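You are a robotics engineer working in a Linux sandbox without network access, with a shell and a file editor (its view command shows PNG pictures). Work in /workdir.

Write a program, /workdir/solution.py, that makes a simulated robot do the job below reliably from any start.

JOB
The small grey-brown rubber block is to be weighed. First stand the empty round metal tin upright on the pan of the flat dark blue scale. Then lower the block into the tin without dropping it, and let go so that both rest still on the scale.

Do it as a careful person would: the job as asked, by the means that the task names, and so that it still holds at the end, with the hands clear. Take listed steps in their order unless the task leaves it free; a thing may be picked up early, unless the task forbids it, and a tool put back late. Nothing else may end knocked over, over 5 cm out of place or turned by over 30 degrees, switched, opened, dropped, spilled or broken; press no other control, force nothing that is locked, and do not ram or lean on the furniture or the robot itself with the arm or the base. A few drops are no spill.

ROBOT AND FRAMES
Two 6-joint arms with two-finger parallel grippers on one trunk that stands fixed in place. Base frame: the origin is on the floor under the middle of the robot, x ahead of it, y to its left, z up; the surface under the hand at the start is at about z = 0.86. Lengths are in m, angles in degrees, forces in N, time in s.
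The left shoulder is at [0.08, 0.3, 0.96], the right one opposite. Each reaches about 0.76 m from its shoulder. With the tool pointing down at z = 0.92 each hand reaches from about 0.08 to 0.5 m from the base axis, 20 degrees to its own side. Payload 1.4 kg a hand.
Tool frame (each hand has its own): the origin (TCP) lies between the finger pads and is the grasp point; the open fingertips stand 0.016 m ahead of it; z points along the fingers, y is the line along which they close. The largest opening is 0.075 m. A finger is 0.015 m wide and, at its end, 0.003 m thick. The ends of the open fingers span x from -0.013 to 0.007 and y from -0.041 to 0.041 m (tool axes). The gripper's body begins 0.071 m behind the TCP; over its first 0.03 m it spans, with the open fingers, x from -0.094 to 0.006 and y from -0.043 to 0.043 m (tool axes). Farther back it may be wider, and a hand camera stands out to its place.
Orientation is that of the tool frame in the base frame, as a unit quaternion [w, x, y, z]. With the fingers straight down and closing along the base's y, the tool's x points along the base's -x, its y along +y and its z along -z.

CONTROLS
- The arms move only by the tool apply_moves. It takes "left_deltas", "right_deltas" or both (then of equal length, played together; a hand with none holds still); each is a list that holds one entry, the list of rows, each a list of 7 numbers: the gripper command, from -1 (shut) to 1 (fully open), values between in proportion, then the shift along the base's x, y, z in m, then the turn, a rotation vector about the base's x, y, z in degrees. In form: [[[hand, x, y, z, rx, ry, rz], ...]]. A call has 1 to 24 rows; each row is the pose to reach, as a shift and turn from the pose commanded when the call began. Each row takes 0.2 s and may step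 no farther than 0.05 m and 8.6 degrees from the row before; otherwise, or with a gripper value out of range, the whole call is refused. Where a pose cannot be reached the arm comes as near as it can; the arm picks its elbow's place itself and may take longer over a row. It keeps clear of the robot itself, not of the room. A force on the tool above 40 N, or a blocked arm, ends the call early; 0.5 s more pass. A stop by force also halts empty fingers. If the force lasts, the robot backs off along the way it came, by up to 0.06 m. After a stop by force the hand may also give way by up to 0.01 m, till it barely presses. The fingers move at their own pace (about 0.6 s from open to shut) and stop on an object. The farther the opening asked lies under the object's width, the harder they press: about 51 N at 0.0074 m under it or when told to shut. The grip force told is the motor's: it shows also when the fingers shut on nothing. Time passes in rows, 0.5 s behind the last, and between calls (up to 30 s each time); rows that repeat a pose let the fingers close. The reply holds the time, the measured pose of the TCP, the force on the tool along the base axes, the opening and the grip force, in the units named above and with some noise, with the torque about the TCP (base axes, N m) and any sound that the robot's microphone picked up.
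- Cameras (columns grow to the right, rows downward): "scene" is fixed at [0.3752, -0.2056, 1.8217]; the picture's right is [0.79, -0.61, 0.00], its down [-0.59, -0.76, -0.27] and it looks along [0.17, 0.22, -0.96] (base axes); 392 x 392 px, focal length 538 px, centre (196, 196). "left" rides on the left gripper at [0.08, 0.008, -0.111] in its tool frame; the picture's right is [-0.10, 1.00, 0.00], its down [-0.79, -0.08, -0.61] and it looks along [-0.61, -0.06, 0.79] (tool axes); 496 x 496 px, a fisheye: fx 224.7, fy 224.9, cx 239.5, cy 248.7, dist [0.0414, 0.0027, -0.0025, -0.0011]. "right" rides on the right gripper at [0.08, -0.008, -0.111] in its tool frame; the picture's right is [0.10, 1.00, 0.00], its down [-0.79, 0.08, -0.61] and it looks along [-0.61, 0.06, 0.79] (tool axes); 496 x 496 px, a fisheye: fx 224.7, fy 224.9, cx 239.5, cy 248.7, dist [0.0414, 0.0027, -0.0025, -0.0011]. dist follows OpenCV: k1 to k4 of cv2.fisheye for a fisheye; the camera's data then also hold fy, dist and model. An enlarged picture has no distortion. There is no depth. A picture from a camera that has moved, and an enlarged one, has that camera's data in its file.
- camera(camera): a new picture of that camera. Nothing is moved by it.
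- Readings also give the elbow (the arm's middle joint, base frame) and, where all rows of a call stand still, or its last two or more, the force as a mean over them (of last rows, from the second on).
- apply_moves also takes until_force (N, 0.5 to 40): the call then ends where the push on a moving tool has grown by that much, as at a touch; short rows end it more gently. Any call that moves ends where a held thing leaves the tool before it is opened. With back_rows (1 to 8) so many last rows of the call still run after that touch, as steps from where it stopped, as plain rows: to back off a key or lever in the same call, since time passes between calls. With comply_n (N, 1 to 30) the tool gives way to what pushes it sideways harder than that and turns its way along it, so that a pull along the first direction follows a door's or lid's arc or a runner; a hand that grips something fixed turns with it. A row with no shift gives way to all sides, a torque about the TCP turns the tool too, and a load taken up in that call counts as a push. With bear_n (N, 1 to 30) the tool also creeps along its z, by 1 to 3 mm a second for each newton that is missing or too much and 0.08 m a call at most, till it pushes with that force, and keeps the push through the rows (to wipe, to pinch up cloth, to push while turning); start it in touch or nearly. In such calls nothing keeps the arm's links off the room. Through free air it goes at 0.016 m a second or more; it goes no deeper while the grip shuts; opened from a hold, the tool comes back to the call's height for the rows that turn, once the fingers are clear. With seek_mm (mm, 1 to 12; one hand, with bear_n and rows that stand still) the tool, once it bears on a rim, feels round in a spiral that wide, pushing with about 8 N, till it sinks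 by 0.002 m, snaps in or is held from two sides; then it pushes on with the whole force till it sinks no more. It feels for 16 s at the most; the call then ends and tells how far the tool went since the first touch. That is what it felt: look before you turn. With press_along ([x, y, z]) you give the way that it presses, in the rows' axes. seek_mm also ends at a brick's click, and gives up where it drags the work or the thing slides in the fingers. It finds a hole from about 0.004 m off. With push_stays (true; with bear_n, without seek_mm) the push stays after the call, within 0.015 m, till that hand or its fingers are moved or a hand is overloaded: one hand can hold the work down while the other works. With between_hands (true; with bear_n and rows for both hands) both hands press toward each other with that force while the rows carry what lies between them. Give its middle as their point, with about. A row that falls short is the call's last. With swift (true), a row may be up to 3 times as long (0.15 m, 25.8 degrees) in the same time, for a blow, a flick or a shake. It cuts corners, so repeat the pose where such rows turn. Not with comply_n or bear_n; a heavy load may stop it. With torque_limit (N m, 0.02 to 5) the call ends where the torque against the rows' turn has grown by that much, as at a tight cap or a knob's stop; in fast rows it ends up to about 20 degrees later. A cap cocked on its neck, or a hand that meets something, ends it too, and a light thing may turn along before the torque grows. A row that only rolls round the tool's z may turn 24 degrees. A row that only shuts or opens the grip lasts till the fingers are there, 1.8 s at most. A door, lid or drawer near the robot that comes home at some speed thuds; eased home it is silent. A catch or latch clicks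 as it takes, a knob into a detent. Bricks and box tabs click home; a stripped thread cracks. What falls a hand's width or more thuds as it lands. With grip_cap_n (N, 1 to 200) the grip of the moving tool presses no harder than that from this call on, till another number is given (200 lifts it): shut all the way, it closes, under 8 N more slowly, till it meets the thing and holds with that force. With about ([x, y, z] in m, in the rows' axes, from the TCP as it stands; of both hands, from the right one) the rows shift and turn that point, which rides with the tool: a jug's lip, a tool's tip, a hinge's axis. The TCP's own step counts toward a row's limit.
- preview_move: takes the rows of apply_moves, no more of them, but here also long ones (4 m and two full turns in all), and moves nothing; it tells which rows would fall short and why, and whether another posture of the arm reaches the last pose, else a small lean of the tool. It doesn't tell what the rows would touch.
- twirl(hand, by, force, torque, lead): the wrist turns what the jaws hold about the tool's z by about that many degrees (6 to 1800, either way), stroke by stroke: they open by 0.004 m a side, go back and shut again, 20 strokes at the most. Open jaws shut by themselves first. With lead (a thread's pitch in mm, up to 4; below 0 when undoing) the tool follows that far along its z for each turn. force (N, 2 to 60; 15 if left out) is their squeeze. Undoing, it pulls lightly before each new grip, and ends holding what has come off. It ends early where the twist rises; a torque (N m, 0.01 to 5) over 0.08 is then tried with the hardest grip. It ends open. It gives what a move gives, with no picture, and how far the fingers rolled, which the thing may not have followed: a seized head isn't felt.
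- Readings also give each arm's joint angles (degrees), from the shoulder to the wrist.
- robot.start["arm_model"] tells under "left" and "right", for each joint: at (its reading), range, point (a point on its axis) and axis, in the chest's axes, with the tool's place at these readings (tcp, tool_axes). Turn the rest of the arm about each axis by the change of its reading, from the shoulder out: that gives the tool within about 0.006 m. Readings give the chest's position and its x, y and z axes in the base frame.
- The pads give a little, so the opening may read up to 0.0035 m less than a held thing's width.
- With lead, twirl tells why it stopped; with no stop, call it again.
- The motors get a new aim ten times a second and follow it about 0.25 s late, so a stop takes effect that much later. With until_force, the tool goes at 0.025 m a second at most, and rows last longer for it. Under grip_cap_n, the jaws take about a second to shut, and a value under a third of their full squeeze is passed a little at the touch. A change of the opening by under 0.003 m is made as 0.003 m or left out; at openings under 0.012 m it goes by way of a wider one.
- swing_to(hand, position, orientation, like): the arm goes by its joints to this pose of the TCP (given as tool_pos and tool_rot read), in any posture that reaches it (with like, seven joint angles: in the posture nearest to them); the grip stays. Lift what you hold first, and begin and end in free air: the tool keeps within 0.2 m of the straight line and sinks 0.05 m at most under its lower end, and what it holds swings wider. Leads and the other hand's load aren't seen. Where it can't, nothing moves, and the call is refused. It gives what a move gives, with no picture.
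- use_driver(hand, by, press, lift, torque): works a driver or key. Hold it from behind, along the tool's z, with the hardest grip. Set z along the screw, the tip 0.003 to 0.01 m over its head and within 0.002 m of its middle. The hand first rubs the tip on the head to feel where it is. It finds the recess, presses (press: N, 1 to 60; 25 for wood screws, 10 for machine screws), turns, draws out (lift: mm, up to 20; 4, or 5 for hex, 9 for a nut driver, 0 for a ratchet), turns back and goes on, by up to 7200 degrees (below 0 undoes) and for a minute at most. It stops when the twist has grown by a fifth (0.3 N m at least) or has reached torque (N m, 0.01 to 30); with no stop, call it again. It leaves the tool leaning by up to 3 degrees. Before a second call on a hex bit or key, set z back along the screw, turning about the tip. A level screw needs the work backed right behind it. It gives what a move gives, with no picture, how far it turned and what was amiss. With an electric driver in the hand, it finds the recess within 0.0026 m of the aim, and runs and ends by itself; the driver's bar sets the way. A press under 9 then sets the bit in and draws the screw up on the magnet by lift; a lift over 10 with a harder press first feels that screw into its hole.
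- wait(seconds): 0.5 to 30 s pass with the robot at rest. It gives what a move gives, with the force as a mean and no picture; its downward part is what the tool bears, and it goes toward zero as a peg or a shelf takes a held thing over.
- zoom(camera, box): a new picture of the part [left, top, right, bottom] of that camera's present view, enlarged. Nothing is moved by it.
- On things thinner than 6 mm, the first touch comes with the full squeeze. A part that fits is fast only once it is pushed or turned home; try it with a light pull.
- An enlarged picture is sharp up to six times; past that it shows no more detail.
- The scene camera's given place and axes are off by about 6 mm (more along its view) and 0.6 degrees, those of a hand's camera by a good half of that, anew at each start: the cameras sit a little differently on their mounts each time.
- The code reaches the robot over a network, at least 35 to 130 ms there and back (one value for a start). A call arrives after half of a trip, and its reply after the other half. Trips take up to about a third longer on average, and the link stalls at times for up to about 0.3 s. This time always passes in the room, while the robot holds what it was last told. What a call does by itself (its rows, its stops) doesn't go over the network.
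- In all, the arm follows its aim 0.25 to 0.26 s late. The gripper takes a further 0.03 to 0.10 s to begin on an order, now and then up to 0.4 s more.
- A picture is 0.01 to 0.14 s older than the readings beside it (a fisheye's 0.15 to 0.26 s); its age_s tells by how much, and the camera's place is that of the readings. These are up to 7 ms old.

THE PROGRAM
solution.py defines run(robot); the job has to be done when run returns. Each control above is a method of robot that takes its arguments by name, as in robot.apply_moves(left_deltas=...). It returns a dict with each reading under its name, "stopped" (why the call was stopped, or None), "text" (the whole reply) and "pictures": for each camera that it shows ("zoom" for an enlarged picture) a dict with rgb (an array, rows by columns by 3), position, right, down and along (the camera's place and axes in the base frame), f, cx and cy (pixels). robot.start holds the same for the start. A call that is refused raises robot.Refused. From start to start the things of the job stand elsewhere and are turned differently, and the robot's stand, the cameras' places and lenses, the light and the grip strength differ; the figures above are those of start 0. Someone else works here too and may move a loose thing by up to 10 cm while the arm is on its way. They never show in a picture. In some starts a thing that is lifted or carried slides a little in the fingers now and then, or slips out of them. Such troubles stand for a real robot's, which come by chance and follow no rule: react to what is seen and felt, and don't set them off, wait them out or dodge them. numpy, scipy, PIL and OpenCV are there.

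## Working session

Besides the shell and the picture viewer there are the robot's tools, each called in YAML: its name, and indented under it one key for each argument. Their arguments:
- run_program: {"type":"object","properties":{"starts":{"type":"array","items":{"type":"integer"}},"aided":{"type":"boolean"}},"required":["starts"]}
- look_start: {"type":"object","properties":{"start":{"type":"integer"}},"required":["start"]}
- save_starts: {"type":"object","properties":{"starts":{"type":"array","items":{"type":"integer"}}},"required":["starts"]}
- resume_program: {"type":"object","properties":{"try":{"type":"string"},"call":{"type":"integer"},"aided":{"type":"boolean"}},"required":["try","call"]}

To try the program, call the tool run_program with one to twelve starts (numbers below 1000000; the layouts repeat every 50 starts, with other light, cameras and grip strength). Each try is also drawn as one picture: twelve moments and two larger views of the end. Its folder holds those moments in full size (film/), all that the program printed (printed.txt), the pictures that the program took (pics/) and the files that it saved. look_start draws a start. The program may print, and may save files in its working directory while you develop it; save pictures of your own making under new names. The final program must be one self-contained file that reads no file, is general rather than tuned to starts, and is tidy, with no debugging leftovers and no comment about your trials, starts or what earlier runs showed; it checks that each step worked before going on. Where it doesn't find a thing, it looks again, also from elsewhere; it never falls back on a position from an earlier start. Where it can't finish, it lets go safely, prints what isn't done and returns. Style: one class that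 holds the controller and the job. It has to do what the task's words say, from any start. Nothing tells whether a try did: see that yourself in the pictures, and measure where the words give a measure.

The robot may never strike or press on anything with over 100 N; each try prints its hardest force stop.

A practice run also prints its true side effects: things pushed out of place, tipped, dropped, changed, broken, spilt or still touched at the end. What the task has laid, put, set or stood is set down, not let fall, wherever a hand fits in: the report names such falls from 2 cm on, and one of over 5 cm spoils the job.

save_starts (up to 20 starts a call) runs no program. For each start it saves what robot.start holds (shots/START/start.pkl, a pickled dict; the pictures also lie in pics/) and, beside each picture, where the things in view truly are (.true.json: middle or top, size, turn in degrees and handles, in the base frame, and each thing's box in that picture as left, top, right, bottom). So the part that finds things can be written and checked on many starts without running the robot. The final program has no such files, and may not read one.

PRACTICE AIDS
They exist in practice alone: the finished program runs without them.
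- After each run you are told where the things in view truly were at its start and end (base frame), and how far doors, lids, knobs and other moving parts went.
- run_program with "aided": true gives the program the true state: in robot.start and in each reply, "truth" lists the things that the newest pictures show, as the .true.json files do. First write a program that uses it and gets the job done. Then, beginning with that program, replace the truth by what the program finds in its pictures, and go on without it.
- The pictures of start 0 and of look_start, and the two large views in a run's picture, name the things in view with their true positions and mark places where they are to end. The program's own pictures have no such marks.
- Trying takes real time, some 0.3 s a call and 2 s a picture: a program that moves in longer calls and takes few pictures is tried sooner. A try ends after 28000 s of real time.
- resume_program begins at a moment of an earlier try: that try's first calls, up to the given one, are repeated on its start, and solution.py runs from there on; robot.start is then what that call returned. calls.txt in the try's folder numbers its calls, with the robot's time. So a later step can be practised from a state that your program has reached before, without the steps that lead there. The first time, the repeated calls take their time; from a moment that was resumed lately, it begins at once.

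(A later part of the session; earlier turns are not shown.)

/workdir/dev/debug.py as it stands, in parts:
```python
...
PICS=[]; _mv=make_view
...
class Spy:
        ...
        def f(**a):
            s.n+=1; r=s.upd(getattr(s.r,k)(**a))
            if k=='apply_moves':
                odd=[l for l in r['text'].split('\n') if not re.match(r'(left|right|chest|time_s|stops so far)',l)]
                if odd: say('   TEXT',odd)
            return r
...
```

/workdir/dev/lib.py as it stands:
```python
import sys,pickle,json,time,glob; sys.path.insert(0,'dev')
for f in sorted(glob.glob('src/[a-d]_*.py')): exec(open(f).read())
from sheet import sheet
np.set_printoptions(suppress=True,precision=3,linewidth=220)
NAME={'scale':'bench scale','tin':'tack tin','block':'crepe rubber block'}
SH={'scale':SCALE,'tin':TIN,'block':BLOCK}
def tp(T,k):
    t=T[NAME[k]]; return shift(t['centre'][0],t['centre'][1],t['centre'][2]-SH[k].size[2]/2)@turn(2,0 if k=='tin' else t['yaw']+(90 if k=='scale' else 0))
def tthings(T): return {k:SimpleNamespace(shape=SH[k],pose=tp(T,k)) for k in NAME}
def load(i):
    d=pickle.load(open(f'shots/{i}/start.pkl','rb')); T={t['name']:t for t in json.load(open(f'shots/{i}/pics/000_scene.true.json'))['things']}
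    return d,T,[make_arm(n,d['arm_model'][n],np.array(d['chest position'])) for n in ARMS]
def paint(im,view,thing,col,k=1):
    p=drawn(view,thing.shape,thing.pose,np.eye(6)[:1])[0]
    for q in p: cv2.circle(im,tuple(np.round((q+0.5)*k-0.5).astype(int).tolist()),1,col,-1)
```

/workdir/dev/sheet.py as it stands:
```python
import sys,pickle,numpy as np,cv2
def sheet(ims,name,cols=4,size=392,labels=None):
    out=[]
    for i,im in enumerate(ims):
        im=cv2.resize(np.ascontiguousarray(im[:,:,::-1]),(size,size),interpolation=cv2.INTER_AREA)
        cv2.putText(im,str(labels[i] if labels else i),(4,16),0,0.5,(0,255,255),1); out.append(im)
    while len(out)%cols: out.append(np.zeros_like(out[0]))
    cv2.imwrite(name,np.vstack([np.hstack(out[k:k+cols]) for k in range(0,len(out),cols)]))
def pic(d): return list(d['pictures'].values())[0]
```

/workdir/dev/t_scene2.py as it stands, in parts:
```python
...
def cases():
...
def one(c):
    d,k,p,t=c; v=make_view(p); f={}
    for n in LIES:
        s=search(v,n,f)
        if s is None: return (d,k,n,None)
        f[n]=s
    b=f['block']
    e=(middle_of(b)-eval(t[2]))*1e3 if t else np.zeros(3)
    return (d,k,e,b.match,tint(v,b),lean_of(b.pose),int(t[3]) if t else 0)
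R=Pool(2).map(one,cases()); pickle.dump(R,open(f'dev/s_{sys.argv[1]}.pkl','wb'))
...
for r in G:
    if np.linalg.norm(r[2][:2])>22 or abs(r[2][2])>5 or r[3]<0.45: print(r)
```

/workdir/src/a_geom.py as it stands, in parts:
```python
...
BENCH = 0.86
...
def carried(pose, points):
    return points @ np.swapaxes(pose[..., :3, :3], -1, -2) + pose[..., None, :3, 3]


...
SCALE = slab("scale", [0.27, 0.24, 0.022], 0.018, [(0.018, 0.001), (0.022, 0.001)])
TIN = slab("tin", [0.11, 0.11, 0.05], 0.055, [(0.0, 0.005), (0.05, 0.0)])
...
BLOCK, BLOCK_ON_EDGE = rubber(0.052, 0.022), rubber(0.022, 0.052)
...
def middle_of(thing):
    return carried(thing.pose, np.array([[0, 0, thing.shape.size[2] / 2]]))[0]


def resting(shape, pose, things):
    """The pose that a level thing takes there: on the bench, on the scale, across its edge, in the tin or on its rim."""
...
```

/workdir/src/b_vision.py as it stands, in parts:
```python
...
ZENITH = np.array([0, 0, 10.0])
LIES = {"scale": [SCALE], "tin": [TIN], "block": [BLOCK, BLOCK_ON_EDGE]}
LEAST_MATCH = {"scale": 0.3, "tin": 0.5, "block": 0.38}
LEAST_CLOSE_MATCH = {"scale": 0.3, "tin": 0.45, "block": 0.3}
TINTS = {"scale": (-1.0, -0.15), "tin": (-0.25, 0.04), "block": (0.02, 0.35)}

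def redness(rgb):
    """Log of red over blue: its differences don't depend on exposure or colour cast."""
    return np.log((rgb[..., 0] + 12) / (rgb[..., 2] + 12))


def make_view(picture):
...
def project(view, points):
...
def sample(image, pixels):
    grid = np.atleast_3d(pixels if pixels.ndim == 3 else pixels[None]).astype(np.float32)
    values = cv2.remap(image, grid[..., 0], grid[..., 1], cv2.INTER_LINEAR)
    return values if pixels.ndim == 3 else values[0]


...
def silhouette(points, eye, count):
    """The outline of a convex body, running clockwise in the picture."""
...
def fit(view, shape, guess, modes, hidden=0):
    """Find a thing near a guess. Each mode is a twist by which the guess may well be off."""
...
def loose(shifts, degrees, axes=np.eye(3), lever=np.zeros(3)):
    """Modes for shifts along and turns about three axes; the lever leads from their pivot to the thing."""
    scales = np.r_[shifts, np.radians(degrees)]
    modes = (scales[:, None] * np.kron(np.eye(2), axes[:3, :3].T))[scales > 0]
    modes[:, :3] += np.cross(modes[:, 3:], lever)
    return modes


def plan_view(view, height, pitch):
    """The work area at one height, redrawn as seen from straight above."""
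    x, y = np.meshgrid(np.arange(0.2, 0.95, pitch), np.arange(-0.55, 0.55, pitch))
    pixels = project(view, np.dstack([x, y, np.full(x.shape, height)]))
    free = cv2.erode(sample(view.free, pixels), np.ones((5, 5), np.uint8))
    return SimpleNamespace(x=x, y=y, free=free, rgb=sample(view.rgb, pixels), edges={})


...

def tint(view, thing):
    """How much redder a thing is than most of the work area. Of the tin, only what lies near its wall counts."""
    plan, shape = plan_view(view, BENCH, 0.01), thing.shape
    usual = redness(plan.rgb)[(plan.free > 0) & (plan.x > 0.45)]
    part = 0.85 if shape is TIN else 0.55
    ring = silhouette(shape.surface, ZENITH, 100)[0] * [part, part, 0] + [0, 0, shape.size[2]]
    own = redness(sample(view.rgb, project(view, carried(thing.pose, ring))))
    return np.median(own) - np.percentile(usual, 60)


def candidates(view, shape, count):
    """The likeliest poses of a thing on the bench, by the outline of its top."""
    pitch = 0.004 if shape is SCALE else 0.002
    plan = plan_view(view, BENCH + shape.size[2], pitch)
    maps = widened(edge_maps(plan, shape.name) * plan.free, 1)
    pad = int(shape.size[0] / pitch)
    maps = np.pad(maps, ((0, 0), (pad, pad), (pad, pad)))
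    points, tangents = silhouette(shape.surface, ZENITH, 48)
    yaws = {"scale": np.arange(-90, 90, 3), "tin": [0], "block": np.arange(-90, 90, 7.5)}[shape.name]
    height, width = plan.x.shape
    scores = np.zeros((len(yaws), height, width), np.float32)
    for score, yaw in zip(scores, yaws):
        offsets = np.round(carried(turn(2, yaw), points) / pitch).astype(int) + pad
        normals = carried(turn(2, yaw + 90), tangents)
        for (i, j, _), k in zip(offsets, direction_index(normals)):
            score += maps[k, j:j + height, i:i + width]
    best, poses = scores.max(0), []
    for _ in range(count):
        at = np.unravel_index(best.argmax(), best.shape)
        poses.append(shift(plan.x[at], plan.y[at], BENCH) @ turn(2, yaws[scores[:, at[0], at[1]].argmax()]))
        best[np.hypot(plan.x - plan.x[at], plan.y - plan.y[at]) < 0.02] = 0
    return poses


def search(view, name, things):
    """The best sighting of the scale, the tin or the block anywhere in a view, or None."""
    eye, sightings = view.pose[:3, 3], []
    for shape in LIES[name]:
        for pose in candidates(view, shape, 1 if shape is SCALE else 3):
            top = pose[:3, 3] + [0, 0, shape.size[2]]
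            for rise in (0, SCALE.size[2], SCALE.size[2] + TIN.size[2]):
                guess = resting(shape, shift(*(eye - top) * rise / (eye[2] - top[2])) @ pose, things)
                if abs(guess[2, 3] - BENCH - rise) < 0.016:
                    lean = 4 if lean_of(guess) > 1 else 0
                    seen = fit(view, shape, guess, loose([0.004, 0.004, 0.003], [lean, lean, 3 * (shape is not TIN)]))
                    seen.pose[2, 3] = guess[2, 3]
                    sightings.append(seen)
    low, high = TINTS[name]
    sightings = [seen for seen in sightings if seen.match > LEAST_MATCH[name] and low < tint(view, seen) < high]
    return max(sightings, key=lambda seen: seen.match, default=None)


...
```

```bash
cd /workdir && cat > dev/t_cand.py <<'E'
exec(open('dev/lib.py').read())
ims=[];lab=[]
for a in sys.argv[1:]:
    run,k=a.split(':'); PICS,FITS=pickle.load(open(f'runs/{run}/log.pkl','rb'))
    p=[p for p in PICS if p.get('model')!='fisheye' and p['position'][2]>1.4][int(k)]; v=make_view(p); f={}
    for n in ('scale','tin'): f[n]=search(v,n,f)
    im=cv2.resize(np.ascontiguousarray(p['rgb']),None,fx=2,fy=2,interpolation=cv2.INTER_CUBIC)
    for sh in LIES['block']:
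        for pose in candidates(v,sh,6 if sh is BLOCK else 3):
            s=fit(v,sh,resting(sh,pose,f),loose([0.004,0.004,0.003],[0,0,3])); print(run,sh.size[2],pose[:2,3],round(s.match,2),round(tint(v,s),3))
            paint(im,v,s,(0,255,0) if sh is BLOCK else (255,0,0),2)
    ims.append(im); lab.append(a)
sheet(ims,'v.png',3,660,lab)
E
python dev/t_cand.py 009_start24:0 012_start60:0 012_start62:0
```

```text
009_start24 0.022 [0.482 0.056] 0.49 0.095
009_start24 0.022 [ 0.828 -0.348] 0.5 0.044
009_start24 0.022 [0.54  0.316] 0.31 -0.347
009_start24 0.022 [0.516 0.306] 0.34 -0.333
009_start24 0.022 [ 0.828 -0.24 ] 0.41 0.05
009_start24 0.022 [0.534 0.222] 0.32 -0.448
009_start24 0.052 [0.526 0.32 ] 0.59 -0.02
009_start24 0.052 [0.528 0.3  ] 0.58 -0.022
009_start24 0.052 [0.528 0.276] 0.4 -0.418
012_start60 0.022 [ 0.898 -0.476] 0.4 -0.016
012_start60 0.022 [ 0.896 -0.356] 0.35 -0.016
012_start60 0.022 [ 0.878 -0.474] 0.41 -0.003
012_start60 0.022 [ 0.432 -0.072] 0.54 0.105
012_start60 0.022 [ 0.896 -0.416] 0.38 -0.023
012_start60 0.022 [ 0.876 -0.356] 0.32 -0.001
012_start60 0.052 [0.43  0.166] 0.62 -0.017
012_start60 0.052 [0.428 0.186] 0.6 -0.018
012_start60 0.052 [0.428 0.132] 0.42 -0.417
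012_start62 0.022 [ 0.86  -0.334] 0.39 -0.042
012_start62 0.022 [ 0.858 -0.448] 0.38 -0.038
012_start62 0.022 [ 0.86 -0.39] 0.37 -0.039
012_start62 0.022 [0.378 0.048] 0.49 0.11
012_start62 0.022 [ 0.88  -0.334] 0.42 -0.049
012_start62 0.022 [ 0.712 -0.386] 0.5 0.045
012_start62 0.052 [0.416 0.268] 0.42 -0.016
012_start62 0.052 [0.416 0.288] 0.4 -0.439
012_start62 0.052 [0.83  0.136] 0.4 0.606
```

View /workdir/v.png

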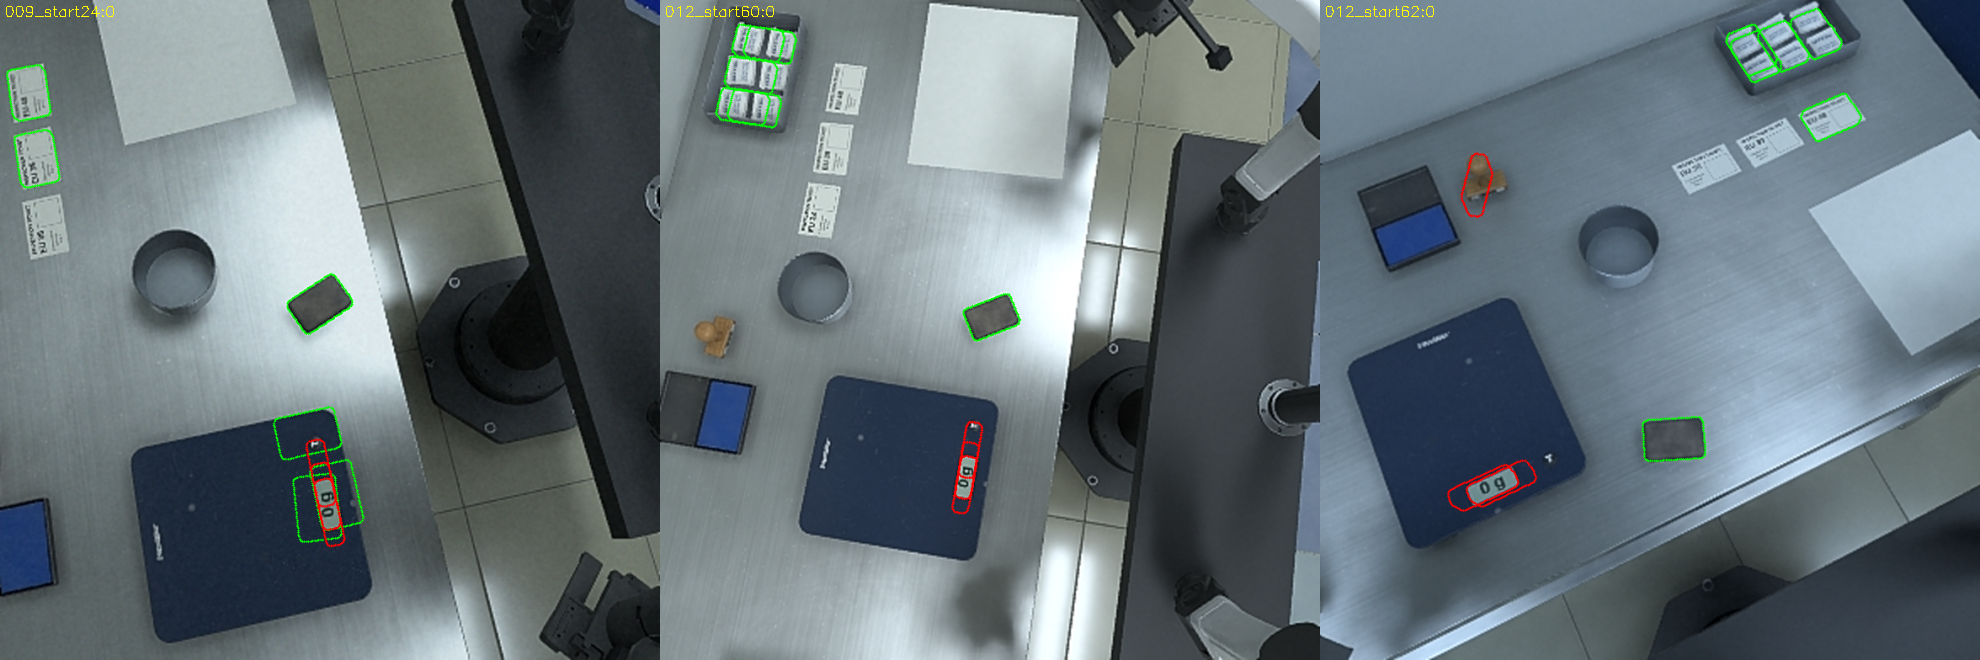

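```bash
cd /workdir && cat > dev/t_col.py <<'E'
exec(open('dev/t_scene2.py').read().split('def one')[0])
def feats(view,shape,pose):
    plan=plan_view(view,BENCH,0.01); ok=(plan.free>0)&(plan.x>0.45)
    ring=silhouette(shape.surface,ZENITH,100)[0]*[0.55,0.55,0]+[0,0,shape.size[2]]
    own=np.log(sample(view.rgb,project(view,carried(pose,ring)))+12); us=np.log(plan.rgb[ok]+12)
    F=lambda a:np.stack([a[:,0]-a[:,2],a[:,0]-a[:,1],a[:,1]],1)
    return np.median(F(own),0)-np.percentile(F(us),60,0)
def one(c):
    d,k,p,t=c
    if not t: return []
    v=make_view(p); out=[]; m=np.array(eval(t[2])); top=m+[0,0,0.011]; eye=v.pose[:3,3]
    for sh in LIES['block']:
        at=top+(top-eye)*(top[2]-BENCH-sh.size[2])/(eye[2]-top[2])
        for r,pose in enumerate(candidates(v,sh,10)):
            out.append((d,k,sh.size[2],r,np.linalg.norm(pose[:2,3]-at[:2]),*feats(v,sh,pose),*pose[:2,3]))
    return out
R=sum(Pool(2).map(one,cases()),[]); pickle.dump(R,open('dev/col.pkl','wb'))
E
export OMP_NUM_THREADS=1 OPENBLAS_NUM_THREADS=1
time python dev/t_col.py && python - <<'E'
import pickle,numpy as np,cv2
np.set_printoptions(suppress=True,precision=3,linewidth=200)
R=pickle.load(open('dev/col.pkl','rb')); A=np.array([r[2:] for r in R])
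best={}
for i,r in enumerate(R):
    if r[2]<0.03 and r[4]<0.032: best.setdefault(r[:2],i)
T=A[list(best.values())]; F=A[A[:,2]>0.06]
print(len(T),len({r[:2] for r in R}),np.bincount(T[:,1].astype(int)))
for j,n in((3,'rb'),(4,'rg'),(5,'lum')): print(n,np.percentile(T[:,j],[0,1,5,50,95,100]))
im=np.full((800,1600,3),255,np.uint8)
for S,c in((F,(0,0,255)),(T,(0,160,0))):
    for a in S:
        cv2.circle(im,(int(300+a[3]*1500),int(500-a[4]*2500)),2,c,-1); cv2.circle(im,(int(1100+a[4]*2000),int(400-a[5]*300)),2,c,-1)
cv2.line(im,(300,0),(300,800),0); cv2.line(im,(0,500),(800,500),0); cv2.line(im,(1100,0),(1100,800),0); cv2.line(im,(800,400),(1600,400),0)
cv2.imwrite('v.png',im)
E
```

```text
309 309 [305   2   0   1   0   0   0   0   0   1]
rb [-0.059  0.076  0.087  0.108  0.118  0.126]
rg [-0.023  0.053  0.061  0.07   0.077  0.082]
lum [-0.891 -0.808 -0.723 -0.472 -0.346 -0.175]
real	1m27.970s
user	2m39.065s
sys	0m7.926s
```

View /workdir/v.png

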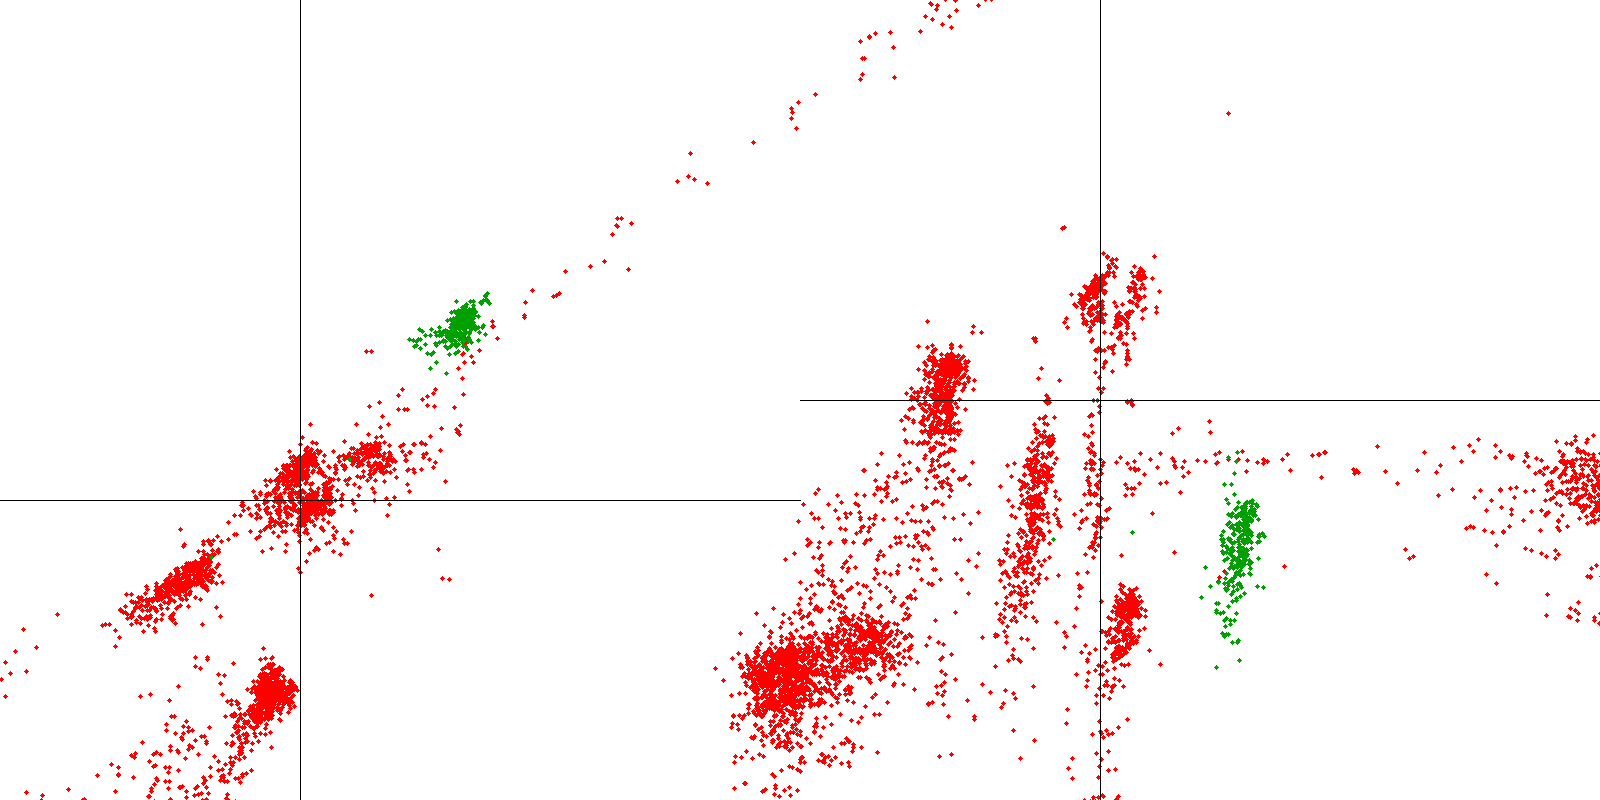

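```bash
cd /workdir && cat > dev/t_col2.py <<'E'
exec(open('dev/lib.py').read())
def feats(view,shape,pose):
    plan=plan_view(view,BENCH,0.01); ok=(plan.free>0)&(plan.x>0.45)
    part=0.85 if shape is TIN else 0.55
    ring=silhouette(shape.surface,ZENITH,100)[0]*[part,part,0]+[0,0,shape.size[2]]
    px=project(view,carried(pose,ring))
    if (sample(view.free,px)>0).mean()<0.9 or ok.sum()<100: return None
    own=np.log(sample(view.rgb,px)+12); us=np.log(plan.rgb[ok]+12)
    F=lambda a:np.stack([a[:,0]-a[:,2],a[:,0]-a[:,1]],1)
    return np.median(F(own),0)-np.percentile(F(us),60,0)
S={}
for run in sorted(glob.glob('runs/0[01]*/log.pkl')):
    if run[5:8]<'009': continue
    PICS,FITS=pickle.load(open(run,'rb'))
    for name in LIES:
        for n in {f['view'] for f in FITS if f['name']==name}:
            f=max([f for f in FITS if f['name']==name and f['view']==n],key=lambda f:f['match'])
            hand=PICS[n].get('model')=='fisheye'
            if f['match']<0.5 or (name=='block' and (not hand or f['size'][2]>0.03)) or (hand and f['pose'][2,3]>0.89): continue
            v=make_view(PICS[n]); v.pose=f['vpose']
            if f['hidden'] is not None: v.free&=1-np.unpackbits(f['hidden'])[:v.free.size].reshape(v.free.shape)
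            r=feats(v,LIES[name][0],f['pose'])
            if r is not None: S.setdefault((name,hand),[]).append(r)
for k,a in S.items():
    a=np.array(a); print(k,len(a),'rb',np.percentile(a[:,0],[0,1,5,50,95,99,100]),'rg',np.percentile(a[:,1],[0,1,5,50,95,99,100]))
E
python dev/t_col2.py
```

```text
('scale', False) 300 rb [-0.475 -0.468 -0.45  -0.418 -0.351 -0.343 -0.329] rg [-0.187 -0.181 -0.175 -0.154 -0.125 -0.118 -0.115]
('scale', True) 121 rb [-0.359 -0.356 -0.349 -0.328 -0.281 -0.258 -0.254] rg [-0.125 -0.123 -0.12  -0.108 -0.09  -0.083 -0.082]
('tin', False) 303 rb [-0.109 -0.107 -0.102 -0.09  -0.048 -0.037 -0.025] rg [-0.05  -0.045 -0.043 -0.037 -0.013 -0.006  0.003]
('tin', True) 217 rb [-0.093 -0.089 -0.084 -0.057 -0.011  0.02   0.024] rg [-0.045 -0.036 -0.034 -0.021 -0.007 -0.001  0.001]
('block', True) 184 rb [0.047 0.071 0.096 0.114 0.127 0.132 0.196] rg [0.037 0.052 0.062 0.076 0.082 0.087 0.095]
```

```bash
cd /workdir && python - <<'E'
s=open('src/b_vision.py').read()
s=s.replace('TINTS = {"scale": (-1.0, -0.15), "tin": (-0.25, 0.04), "block": (0.02, 0.35)}','TINTS = {"scale": (-0.5, -0.05), "tin": (-0.1, 0.025), "block": (0.035, 0.16)}')
s=s.replace('''    """Log of red over blue: its differences don't depend on exposure or colour cast."""
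    return np.log((rgb[..., 0] + 12) / (rgb[..., 2] + 12))''','''    """Log of red over green: its differences don't depend on exposure or colour cast."""
    return np.log((rgb[..., 0] + 12) / (rgb[..., 1] + 12))''')
a=s.index('def tint(view, thing):'); b=s.index('def candidates(')
s=s[:a]+'''def has_tint(view, shape, pose):
    """Whether a thing there is as much redder than the work area as it should be. The tin's middle isn't judged."""
    plan = plan_view(view, BENCH, 0.01)
    usual = redness(plan.rgb)[(plan.free > 0) & (plan.x > 0.45)]
    part = 0.85 if shape is TIN else 0.55
    ring = silhouette(shape.surface, ZENITH, 100)[0] * [part, part, 0] + [0, 0, shape.size[2]]
    own = redness(sample(view.rgb, project(view, carried(pose, ring))))
    low, high = TINTS[shape.name]
    return usual.size > 0 and low < np.median(own) - np.percentile(usual, 60) < high


'''+s[b:]
s=s.replace('''def candidates(view, shape, count):
    """The likeliest poses of a thing on the bench, by the outline of its top."""''','''def candidates(view, shape):
    """The likeliest poses of a thing on the bench, by the outline and the colour of its top."""''')
s=s.replace('    for _ in range(count):\n        at = np.unr','    for _ in range(15):\n        at = np.unr')
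s=s.replace('''< 0.02] = 0
    return poses''','''< 0.02] = 0
    return [pose for pose in poses if has_tint(view, shape, pose)][:1 if shape is SCALE else 3]''')
s=s.replace('candidates(view, shape, 1 if shape is SCALE else 3):','candidates(view, shape):')
s=s.replace('''    low, high = TINTS[name]
    sightings = [seen for seen in sightings if seen.match > LEAST_MATCH[name] and low < tint(view, seen) < high]''','''    sightings = [s for s in sightings if s.match > LEAST_MATCH[name] and has_tint(view, s.shape, s.pose)]''')
s=s.replace('"block": 0.38}','"block": 0.4}').replace('"tin": 0.45, "block": 0.3}','"tin": 0.45, "block": 0.34}')
open('src/b_vision.py','w').write(s)
s=open('dev/t_scene2.py').read()
s=s.replace("tint(v,b),","f['tin'].match,").replace("'tint'","'tin'").replace("""int(t[3]) if t else 0)""","""int(t[3]) if t else 0,(middle_of(f['tin'])-eval(t[0]))*1e3 if t else np.zeros(3),f['scale'].match)""").replace("or r[3]<0.45:","or r[3]<0.47 or np.linalg.norm(r[7][:2]-r[2][:2])>14 or abs(r[7][2])>5:")
open('dev/t_scene2.py','w').write(s)
E
export OMP_NUM_THREADS=1 OPENBLAS_NUM_THREADS=1
time python dev/t_scene2.py new
```

```text
310 missed []
match [0.46  0.472 0.529 0.602 0.647] tin [0.563 0.574 0.619 0.72  0.796 0.826]
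('runs/009_start21', 0, array([393.644,  44.38 ,   0.   ]), np.float64(0.4809561741691365), np.float64(0.8040316243029821), np.float64(8.537736462515939e-07), 0, array([ -0.939, -14.28 ,   0.   ]), np.float64(0.5430363400192053))
('runs/009_start21', 1, array([393.759,  46.896,   0.   ]), np.float64(0.498551786976939), np.float64(0.7914547150404306), np.float64(0.0), 0, array([ -0.247, -12.917,   0.   ]), np.float64(0.5396144693815604))
('runs/009_start21', 2, array([471.313,  76.313,   0.   ]), np.float64(0.4941504730699246), np.float64(0.791617632871709), np.float64(0.0), 0, array([ -0.219, -12.9  ,   0.   ]), np.float64(0.5387206162820098))
('runs/009_start21', 3, array([413.812,  12.135,   0.   ]), np.float64(0.4914072461930637), np.float64(0.7961383653324623), np.float64(0.0), 0, array([ -0.073, -12.964,   0.   ]), np.float64(0.544819235314779))
('runs/009_start23', 2, array([-2.575,  2.28 , 11.214]), np.float64(0.5561636099252403), np.float64(0.6779725559627757), np.float64(20.698692399830513), 0, array([-2.227, -4.288,  0.   ]), np.float64(0.5839274895018282))
('runs/010_start28', 1, array([ 4.258, -4.676,  0.   ]), np.float64(0.4598621391251595), np.float64(0.6958285824564551), np.float64(0.0), 0, array([ 6.134, -3.732,  0.   ]), np.float64(0.6385538699071173))
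('runs/010_start31', 1, array([-14.205, -10.485,   0.   ]), np.float64(0.5922805525157969), np.float64(0.6290359032608093), np.float64(0.0), 0, array([-23.317,  -7.027,  10.472]), np.float64(0.5350218203065251))
('runs/010_start31', 3, array([-22.021, -11.405,   0.   ]), np.float64(0.5824324803842525), np.float64(0.7518309898596474), np.float64(8.537736462515939e-07), 0, array([-15.97 , -10.987,   0.   ]), np.float64(0.5326002858216408))
('runs/011_start100', 0, array([-1.844, 25.005,  0.   ]), np.float64(0.6317911165393194), np.float64(0.6258442449966428), np.float64(0.0), 0, array([-1.066, 25.336,  0.   ]), np.float64(0.5632518450887204))
('runs/011_start100', 1, array([-1.989, 24.829,  0.   ]), np.float64(0.653705158629903), np.float64(0.6980791478182263), np.float64(8.537736462515939e-07), 0, array([-0.307, 25.196,  0.   ]), np.float64(0.5612663269886303))
('runs/011_start100', 2, array([-2.665, 23.8  ,  0.   ]), np.float64(0.6172713652103216), np.float64(0.696002429477075), np.float64(0.0), 0, array([-0.231, 25.473,  0.   ]), np.float64(0.5629890068766007))
('runs/011_start100', 3, array([-2.972, 28.523,  0.   ]), np.float64(0.6983286299571771), np.float64(0.7616686012457392), np.float64(8.537736462515939e-07), 0, array([ 0.737, 22.27 ,  0.   ]), np.float64(0.5642228976772721))
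('runs/011_start78', 0, array([21.996, 11.572,  0.   ]), np.float64(0.4625555297372655), np.float64(0.7184430016953537), np.float64(0.0), 0, array([20.   ,  8.995,  0.   ]), np.float64(0.600497371410964))
('runs/011_start78', 1, array([22.095, 11.344,  0.   ]), np.float64(0.4599108236432605), np.float64(0.614616055821475), np.float64(0.0), 0, array([21.054,  9.898,  0.   ]), np.float64(0.5906483487023442))
('runs/012_start58', 0, array([-9.443, 25.338,  0.   ]), np.float64(0.6532392158956746), np.float64(0.7112323949998196), np.float64(0.0), 0, array([-11.467,  27.139,   0.   ]), np.float64(0.5296137494140722))
('runs/012_start58', 1, array([-9.722, 25.178,  0.   ]), np.float64(0.6079959032876283), np.float64(0.670842341995812), np.float64(0.0), 0, array([-11.311,  28.009,   0.   ]), np.float64(0.5316303184261263))
('runs/012_start58', 2, array([-9.392, 25.289,  0.   ]), np.float64(0.5933058806687148), np.float64(0.6336511987291417), np.float64(0.0), 0, array([-15.65 ,  20.241,   0.   ]), np.float64(0.5319251584423301))
('runs/012_start58', 3, array([-9.698, 24.822,  0.   ]), np.float64(0.5406817372389942), np.float64(0.729541415804022), np.float64(0.0), 0, array([-11.503,  24.267,   0.   ]), np.float64(0.5317144562104416))
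('runs/013_start70', 3, array([  7.21,   9.03, -29.  ]), np.float64(0.47289600717088764), np.float64(0.6231211928724992), np.float64(0.0), 65, array([-4.   , 15.583,  0.   ]), np.float64(0.6036308714806952))
('runs/018_start77', 1, array([ 7.827, -2.16 ,  0.   ]), np.float64(0.6582332936904612), np.float64(0.6830602722887468), np.float64(0.0), 0, array([ 3.404,  0.7  , 11.036]), np.float64(0.6191929442890182))
real	5m2.287s
user	9m17.002s
sys	0m25.436s
```

```bash
cd /workdir && sed -i 's/candidates(v,sh,6 if sh is BLOCK else 3)/candidates(v,sh)/; s/,round(tint(v,s),3))/,has_tint(v,sh,s.pose))/' dev/t_cand.py && python dev/t_cand.py 009_start21:0 010_start31:1 018_start77:1
```

```text
009_start21 0.022 [ 0.528 -0.08 ] 0.47 True
009_start21 0.022 [ 0.882 -0.02 ] 0.28 False
009_start21 0.022 [ 0.92  -0.024] 0.48 True
009_start21 0.052 [0.528 0.004] 0.21 False
010_start31 0.022 [ 0.4  -0.15] 0.59 True
010_start31 0.022 [ 0.88  -0.104] 0.33 False
010_start31 0.052 [ 0.398 -0.136] 0.35 True
018_start77 0.022 [ 0.416 -0.14 ] 0.66 True
018_start77 0.052 [ 0.42  -0.124] 0.36 True
018_start77 0.052 [ 0.408 -0.148] 0.37 True
```

View /workdir/v.png

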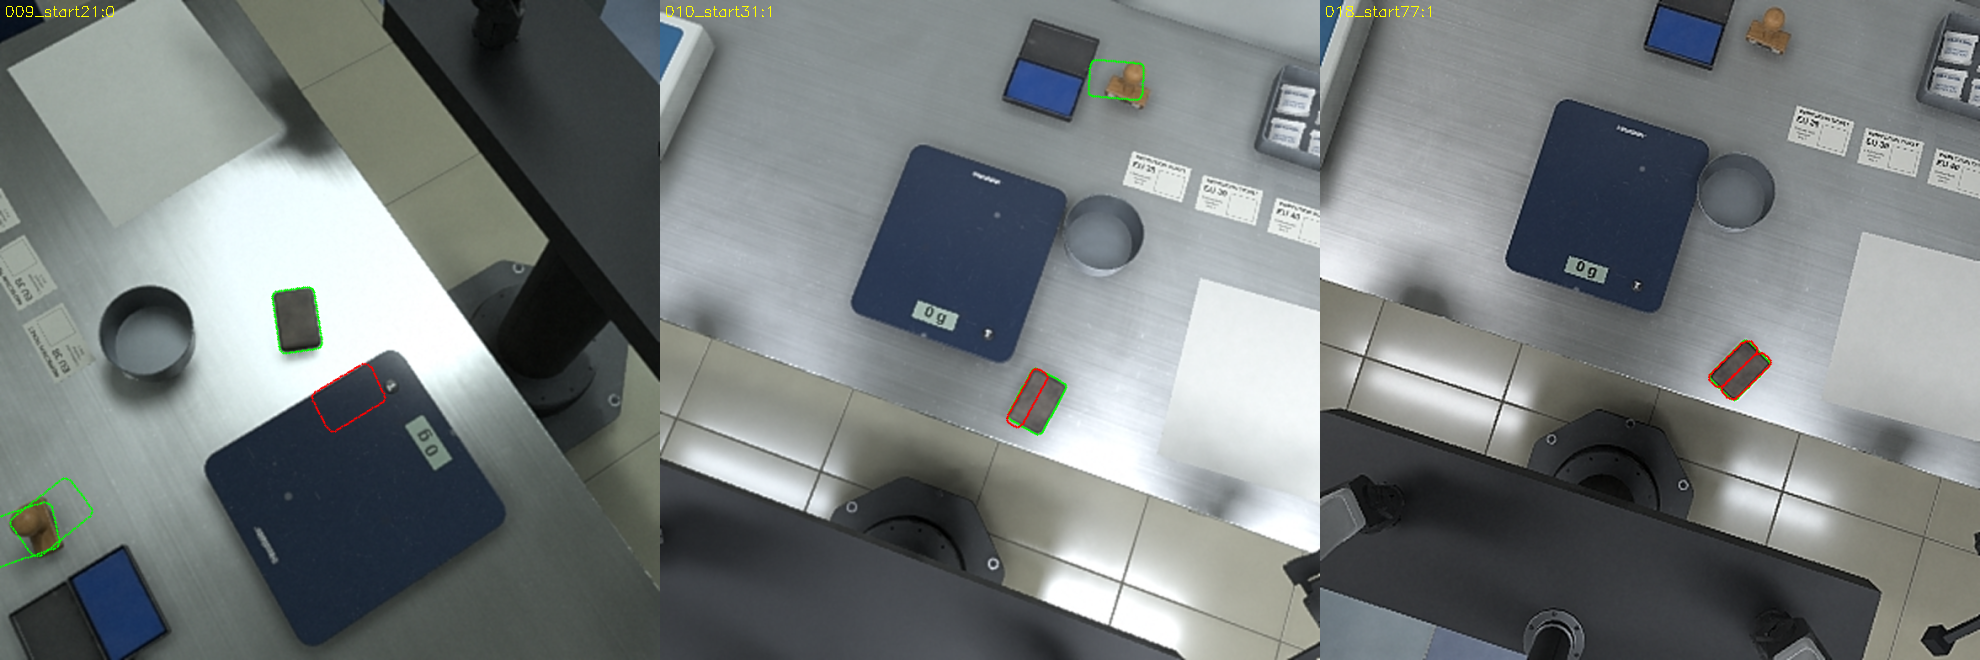

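```bash
cd /workdir && grep -v "send" runs/018_start77/dbg.txt | cut -c1-250 | sed -n 1,45p; cat > dev/t_col3.py <<'E'
exec(open('dev/t_scene2.py').read().split('def one')[0])
def feats(view,shape,pose):
    plan=plan_view(view,BENCH,0.01); ok=(plan.free>0)&(plan.x>0.45)
    ring=silhouette(shape.surface,ZENITH,100)[0]*[0.55,0.55,0]+[0,0,shape.size[2]]
    own=redness(sample(view.rgb,project(view,carried(pose,ring))))
    return np.percentile(own,[25,50,75])-np.percentile(redness(plan.rgb)[ok],60)
TINTS['block']=(0.02,0.5)
def one(c):
    d,k,p,t=c
    if not t or k>0: return []
    v=make_view(p); out=[]; m=np.array(eval(t[2]))
    for sh in LIES['block']:
        for r,pose in enumerate(candidates(v,sh)):
            s=fit(v,sh,pose,loose([0.004,0.004,0.003],[0,0,3]))
            out.append((d,k,sh.size[2],r,np.linalg.norm(pose[:2,3]-m[:2]),s.match,*feats(v,sh,s.pose),*pose[:2,3]))
    return out
R=sum(Pool(2).map(one,cases()),[])
A=np.array([r[2:] for r in R]); T=A[(A[:,2]<0.035)&(A[:,0]<0.03)&(A[:,1]==0)]; F=A[(A[:,2]>0.06)&(A[:,3]>0.36)]
print(np.percentile(T[:,3:7],[0,2,50,98,100],0)); print(F[np.argsort(F[:,5])])
E
export OMP_NUM_THREADS=1 OPENBLAS_NUM_THREADS=1; python dev/t_col3.py
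```

```text
SURVEY {'scale': ([0.588, 0.116, 0.871], 0, 0, 0.63, 0.022), 'tin': ([0.681, -0.081, 0.885], 0, 0, 0.78, 0.05), 'block': ([0.416, -0.141, 0.871], -27, 0, 0.64, 0.022)} {'tin': 42, 'block': 75}
     fit 1 fingers m0.70 sh0.86 su1.1 [-0.1  0.8  2.9 -0.1  0.1  0. ]
     fit 2 scale m0.56 sh1.00 su1.0 [-6.1  7.5 -0.4  1.   0.   1.9]
CALIB left [ 1.3 -0.7  2.7] [ 7.1  0.2  0.  -0.9 -0.3 -1.9]
     fit 3 fingers m0.68 sh0.90 su1.4 [ 2.3  4.8  0.2 -0.1  0.1 -0. ]
     fit 4 scale m0.53 sh0.98 su1.5 [ 0.3  5.4  7.2 -0.4 -1.8 -1.4]
CALIB right [ 4.1 -2.3 -2.4] [  0.1 -12.3  -3.8   1.4   1.2   1.4]
STEP tin right c3.8 tilt50 lean6 final True goal[0.58  0.104 0.882] sl29/20
     fit 5 tin m0.69 sh1.00 su0.7 [-2.6 -2.4  2.   0.  -0.   0. ]
 SEEN tin [ 0.678 -0.083  0.887] off 4 0.028
     fit 6 tin m0.54 sh0.97 su0.7 [-2.1  2.9  0.2  0.6 -0.   0. ]
 SEEN tin [ 0.676 -0.081  0.887] off 3 0.009
 LOWER to [ 0.637 -0.049  0.903]
 LOWERED [ 0.4 -0.3 -4.   0.   0.1 -0.1]
     fit 7 tin m0.68 sh1.00 su1.4 [ 1.5  3.6  4.4  2.6 -0.4 -0. ]
 LOAD [ 3.6  1.2  4.5  1.4 -2.2 -0. ] seen [ 0.678 -0.084  0.919]
INJECT drop 3 10
SETBACK the tin is not in the fingers
SURVEY {'scale': ([0.588, 0.116, 0.871], 0, 0, 0.63, 0.022), 'tin': ([0.652, -0.053, 0.896], 0, 6, 0.68, 0.05), 'block': ([0.416, -0.141, 0.871], -27, 0, 0.64, 0.022)} {'tin': 40, 'block': 75}
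STEP tin right c5.2 tilt50 lean0 final True goal[0.58  0.104 0.882] sl36/20
     fit 9 tin m0.73 sh1.00 su1.9 [-0.6 -5.3 -7.  -5.1 -0.5  0. ]
 SEEN tin [ 0.652 -0.056  0.889] off 8 0.028
     fit 10 tin m0.54 sh0.99 su0.4 [-1.6  0.5  0.3 -0.4 -0.  -0. ]
 SEEN tin [ 0.65  -0.056  0.89 ] off 2 0.009
 LOWER to [ 0.625 -0.01   0.906]
 LOWERED [-0.1  0.6  0.1 -0.2  0.2 -0.1]
     fit 11 tin m0.77 sh1.00 su2.3 [-2.8  2.  -0.5  1.2  0.3 -0. ]
 LOAD [-1.4  3.1 -0.5  1.2 -0.3 -0. ] seen [ 0.647 -0.056  0.92 ]
     fit 12 tin m0.75 sh1.00 su0.7 [-0.5  0.4  0.4 -0.1  0.   0. ]
 LOAD [-1.3  3.8 -0.1  1.2 -0.2  0. ] seen [0.578 0.102 0.947]
     fit 12 scale m0.49 sh0.38 su1.6 [-4.7  6.   4.6  0.6  0.2 -0.6]
 SEEN scale [0.583 0.122 0.876] off 9 0.035
 LOWER to [0.532 0.137 0.927]
 LOWERED [ 3.4  3.2  2.6  0.7 -0.8  0. ]
SURVEY {'scale': ([0.588, 0.116, 0.871], 0, 0, 0.63, 0.022), 'tin': ([0.581, 0.111, 0.907], 0, 0, 0.7, 0.05), 'block': ([0.416, -0.141, 0.871], -25, 0, 0.64, 0.022)} {'tin': 43, 'block': 95}
STEP block left c1.9 tilt34 lean0 final True goal[0.581 0.111 0.886] sl28/41
     fit 14 block m0.64 sh1.00 su2.5 [-1.8 -7.8  8.3 -0.8 -0.6 -1.2]
     fit 14 block m0.18 sh1.00 su1.7 [ 8.5  1.2  0.2  1.  -0.5 -4.7]
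 SEEN block [ 0.414 -0.149  0.879] off 11 0.028
     fit 15 block m0.62 sh1.00 su0.4 [-1.7 -0.6  0.3 -0.2  0.2 -0.2]
     fit 15 block m0.13 sh1.00 su1.6 [ 4.1 11.7  0.2  0.2 -0.1 -2.3]
 SEEN block [ 0.412 -0.149  0.88 ] off 2 0.009
 LOWER to [ 0.414 -0.149  0.889]
 LOWERED [-0.3  0.7  0.9  0.2 -0.   0.2]
     fit 16 block m0.63 sh0.77 su0.5 [-0.9  0.3 -0.9 -0.8 -0.4  0.1]
[[0.463 0.049 0.056 0.063]
 [0.47  0.053 0.059 0.064]
 [0.64  0.065 0.071 0.076]
 [0.738 0.074 0.079 0.086]
 [0.82  0.076 0.081 0.086]]
[[ 0.022  2.     0.525 ...  0.242  0.914 -0.172]
 [ 0.022  1.     0.404 ...  0.023  0.73  -0.3  ]
 [ 0.022  2.     0.399 ...  0.022  0.72  -0.188]
 ...
 [ 0.052  0.     0.415 ...  0.284  0.842  0.008]
 [ 0.052  1.     0.413 ...  0.278  0.84   0.004]
 [ 0.052  0.     0.497 ...  0.288  0.902  0.012]]
```

```bash
cd /workdir && sed -i 's/print(F\[np.argsort(F\[:,5\])\])/F=F[(F[:,5]>0.025)\&(F[:,5]<0.24)]; print(F[np.argsort(F[:,5])])/' dev/t_col3.py && export OMP_NUM_THREADS=1 OPENBLAS_NUM_THREADS=1; python dev/t_col3.py
```

```text
[[0.463 0.049 0.056 0.063]
 [0.47  0.053 0.059 0.064]
 [0.64  0.065 0.071 0.076]
 [0.738 0.074 0.079 0.086]
 [0.82  0.076 0.081 0.086]]
[[ 0.022  2.     0.518  0.368 -0.002  0.032  0.254  0.91   0.056]
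 [ 0.022  2.     0.396  0.381 -0.007  0.052  0.269  0.864 -0.01 ]
 [ 0.022  2.     0.407  0.367 -0.003  0.064  0.256  0.906 -0.03 ]
 [ 0.022  2.     0.372  0.369 -0.002  0.084  0.266  0.878 -0.056]
 [ 0.022  2.     0.481  0.369 -0.005  0.099  0.258  0.896 -0.14 ]
 [ 0.022  2.     0.525  0.439 -0.008  0.114  0.262  0.924 -0.044]
 [ 0.022  1.     0.424  0.555  0.002  0.124  0.272  0.856 -0.04 ]
 [ 0.022  2.     0.473  0.371 -0.002  0.134  0.248  0.862 -0.014]
 [ 0.022  2.     0.391  0.383 -0.005  0.149  0.263  0.91   0.016]
 [ 0.022  2.     0.488  0.362 -0.     0.196  0.261  0.866  0.066]
 [ 0.022  2.     0.456  0.363  0.013  0.2    0.263  0.838 -0.148]
 [ 0.022  2.     0.55   0.392 -0.001  0.213  0.254  0.92  -0.186]
 [ 0.052  1.     0.445  0.366 -0.011  0.216  0.266  0.822 -0.124]
 [ 0.022  2.     0.382  0.361  0.01   0.232  0.272  0.77  -0.06 ]
 [ 0.022  2.     0.482  0.374  0.005  0.233  0.267  0.93   0.118]
 [ 0.022  2.     0.322  0.399  0.11   0.238  0.257  0.884  0.006]
 [ 0.022  2.     0.487  0.409  0.006  0.239  0.265  0.846  0.012]
 [ 0.022  1.     0.369  0.389  0.179  0.239  0.263  0.888  0.014]]
```

```bash
cd /workdir && python - <<'E'
s=open('src/b_vision.py').read()
s=s.replace('"block": (0.035, 0.16)}','"block": (0.03, 0.15)}')
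a=s.index('def has_tint('); b=s.index('def candidates(')
s=s[:a]+'''def has_tint(view, shape, pose):
    """Whether a thing there is as much redder than the work area as it should be; the block has to be evenly so."""
    plan = plan_view(view, BENCH, 0.01)
    usual = redness(plan.rgb)[(plan.free > 0) & (plan.x > 0.45)]
    if not usual.size:
        return False
    part = 0.85 if shape is TIN else 0.55
    ring = silhouette(shape.surface, ZENITH, 100)[0] * [part, part, 0] + [0, 0, shape.size[2]]
    own = redness(sample(view.rgb, project(view, carried(pose, ring)))) - np.percentile(usual, 60)
    least, most = np.percentile(own, [25, 75] if shape.name == "block" else [50, 50])
    return TINTS[shape.name][0] < least and most < TINTS[shape.name][1]


'''+s[b:]
open('src/b_vision.py','w').write(s)
E
export OMP_NUM_THREADS=1 OPENBLAS_NUM_THREADS=1
time python dev/t_scene2.py new | sed 's/np.float64//g; s/array//g' | cut -c1-200
```

```text
310 missed []
match [0.46  0.468 0.529 0.602 0.646] tin [0.563 0.574 0.619 0.72  0.796 0.826]
('runs/009_start21', 0, ([ -1.752, -14.761,   0.   ]), (0.46759063136433804), (0.8040316243029821), (0.0), 0, ([ -0.939, -14.28 ,   0.   ]), (0.5430363400192053))
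('runs/009_start23', 2, ([-2.575,  2.28 , 11.214]), (0.5561636099252403), (0.6779725559627757), (20.698692399830513), 0, ([-2.227, -4.288,  0.   ]), (0.5839274895018282))
('runs/010_start28', 1, ([ 4.258, -4.676,  0.   ]), (0.4598621391251595), (0.6958285824564551), (0.0), 0, ([ 6.134, -3.732,  0.   ]), (0.6385538699071173))
('runs/010_start31', 1, ([-14.205, -10.485,   0.   ]), (0.5922805525157969), (0.6290359032608093), (0.0), 0, ([-23.317,  -7.027,  10.472]), (0.5350218203065251))
('runs/010_start31', 3, ([-22.021, -11.405,   0.   ]), (0.5824324803842525), (0.7518309898596474), (8.537736462515939e-07), 0, ([-15.97 , -10.987,   0.   ]), (0.5326002858216408))
('runs/011_start100', 0, ([-1.844, 25.005,  0.   ]), (0.6317911165393194), (0.6258442449966428), (0.0), 0, ([-1.066, 25.336,  0.   ]), (0.5632518450887204))
('runs/011_start100', 1, ([-1.989, 24.829,  0.   ]), (0.653705158629903), (0.6980791478182263), (8.537736462515939e-07), 0, ([-0.307, 25.196,  0.   ]), (0.5612663269886303))
('runs/011_start100', 2, ([-2.665, 23.8  ,  0.   ]), (0.6172713652103216), (0.696002429477075), (0.0), 0, ([-0.231, 25.473,  0.   ]), (0.5629890068766007))
('runs/011_start100', 3, ([-2.972, 28.523,  0.   ]), (0.6983286299571771), (0.7616686012457392), (8.537736462515939e-07), 0, ([ 0.737, 22.27 ,  0.   ]), (0.5642228976772721))
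('runs/011_start78', 0, ([21.996, 11.572,  0.   ]), (0.4625555297372655), (0.7184430016953537), (0.0), 0, ([20.   ,  8.995,  0.   ]), (0.600497371410964))
('runs/011_start78', 1, ([22.095, 11.344,  0.   ]), (0.4599108236432605), (0.614616055821475), (0.0), 0, ([21.054,  9.898,  0.   ]), (0.5906483487023442))
('runs/012_start58', 0, ([-9.443, 25.338,  0.   ]), (0.6532392158956746), (0.7112323949998196), (0.0), 0, ([-11.467,  27.139,   0.   ]), (0.5296137494140722))
('runs/012_start58', 1, ([-9.722, 25.178,  0.   ]), (0.6079959032876283), (0.670842341995812), (0.0), 0, ([-11.311,  28.009,   0.   ]), (0.5316303184261263))
('runs/012_start58', 2, ([-9.392, 25.289,  0.   ]), (0.5933058806687148), (0.6336511987291417), (0.0), 0, ([-15.65 ,  20.241,   0.   ]), (0.5319251584423301))
('runs/012_start58', 3, ([-15.206,  23.793,   0.   ]), (0.5388134337033658), (0.729541415804022), (8.537736462515939e-07), 0, ([-11.503,  24.267,   0.   ]), (0.5317144562104416))
('runs/013_start70', 3, ([  7.21,   9.03, -29.  ]), (0.47289600717088764), (0.6231211928724992), (0.0), 65, ([-4.   , 15.583,  0.   ]), (0.6036308714806952))
('runs/018_start77', 1, ([ 7.827, -2.16 ,  0.   ]), (0.6582332936904612), (0.6830602722887468), (0.0), 0, ([ 3.404,  0.7  , 11.036]), (0.6191929442890182))
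real	4m51.293s
user	8m58.887s
sys	0m26.304s
```

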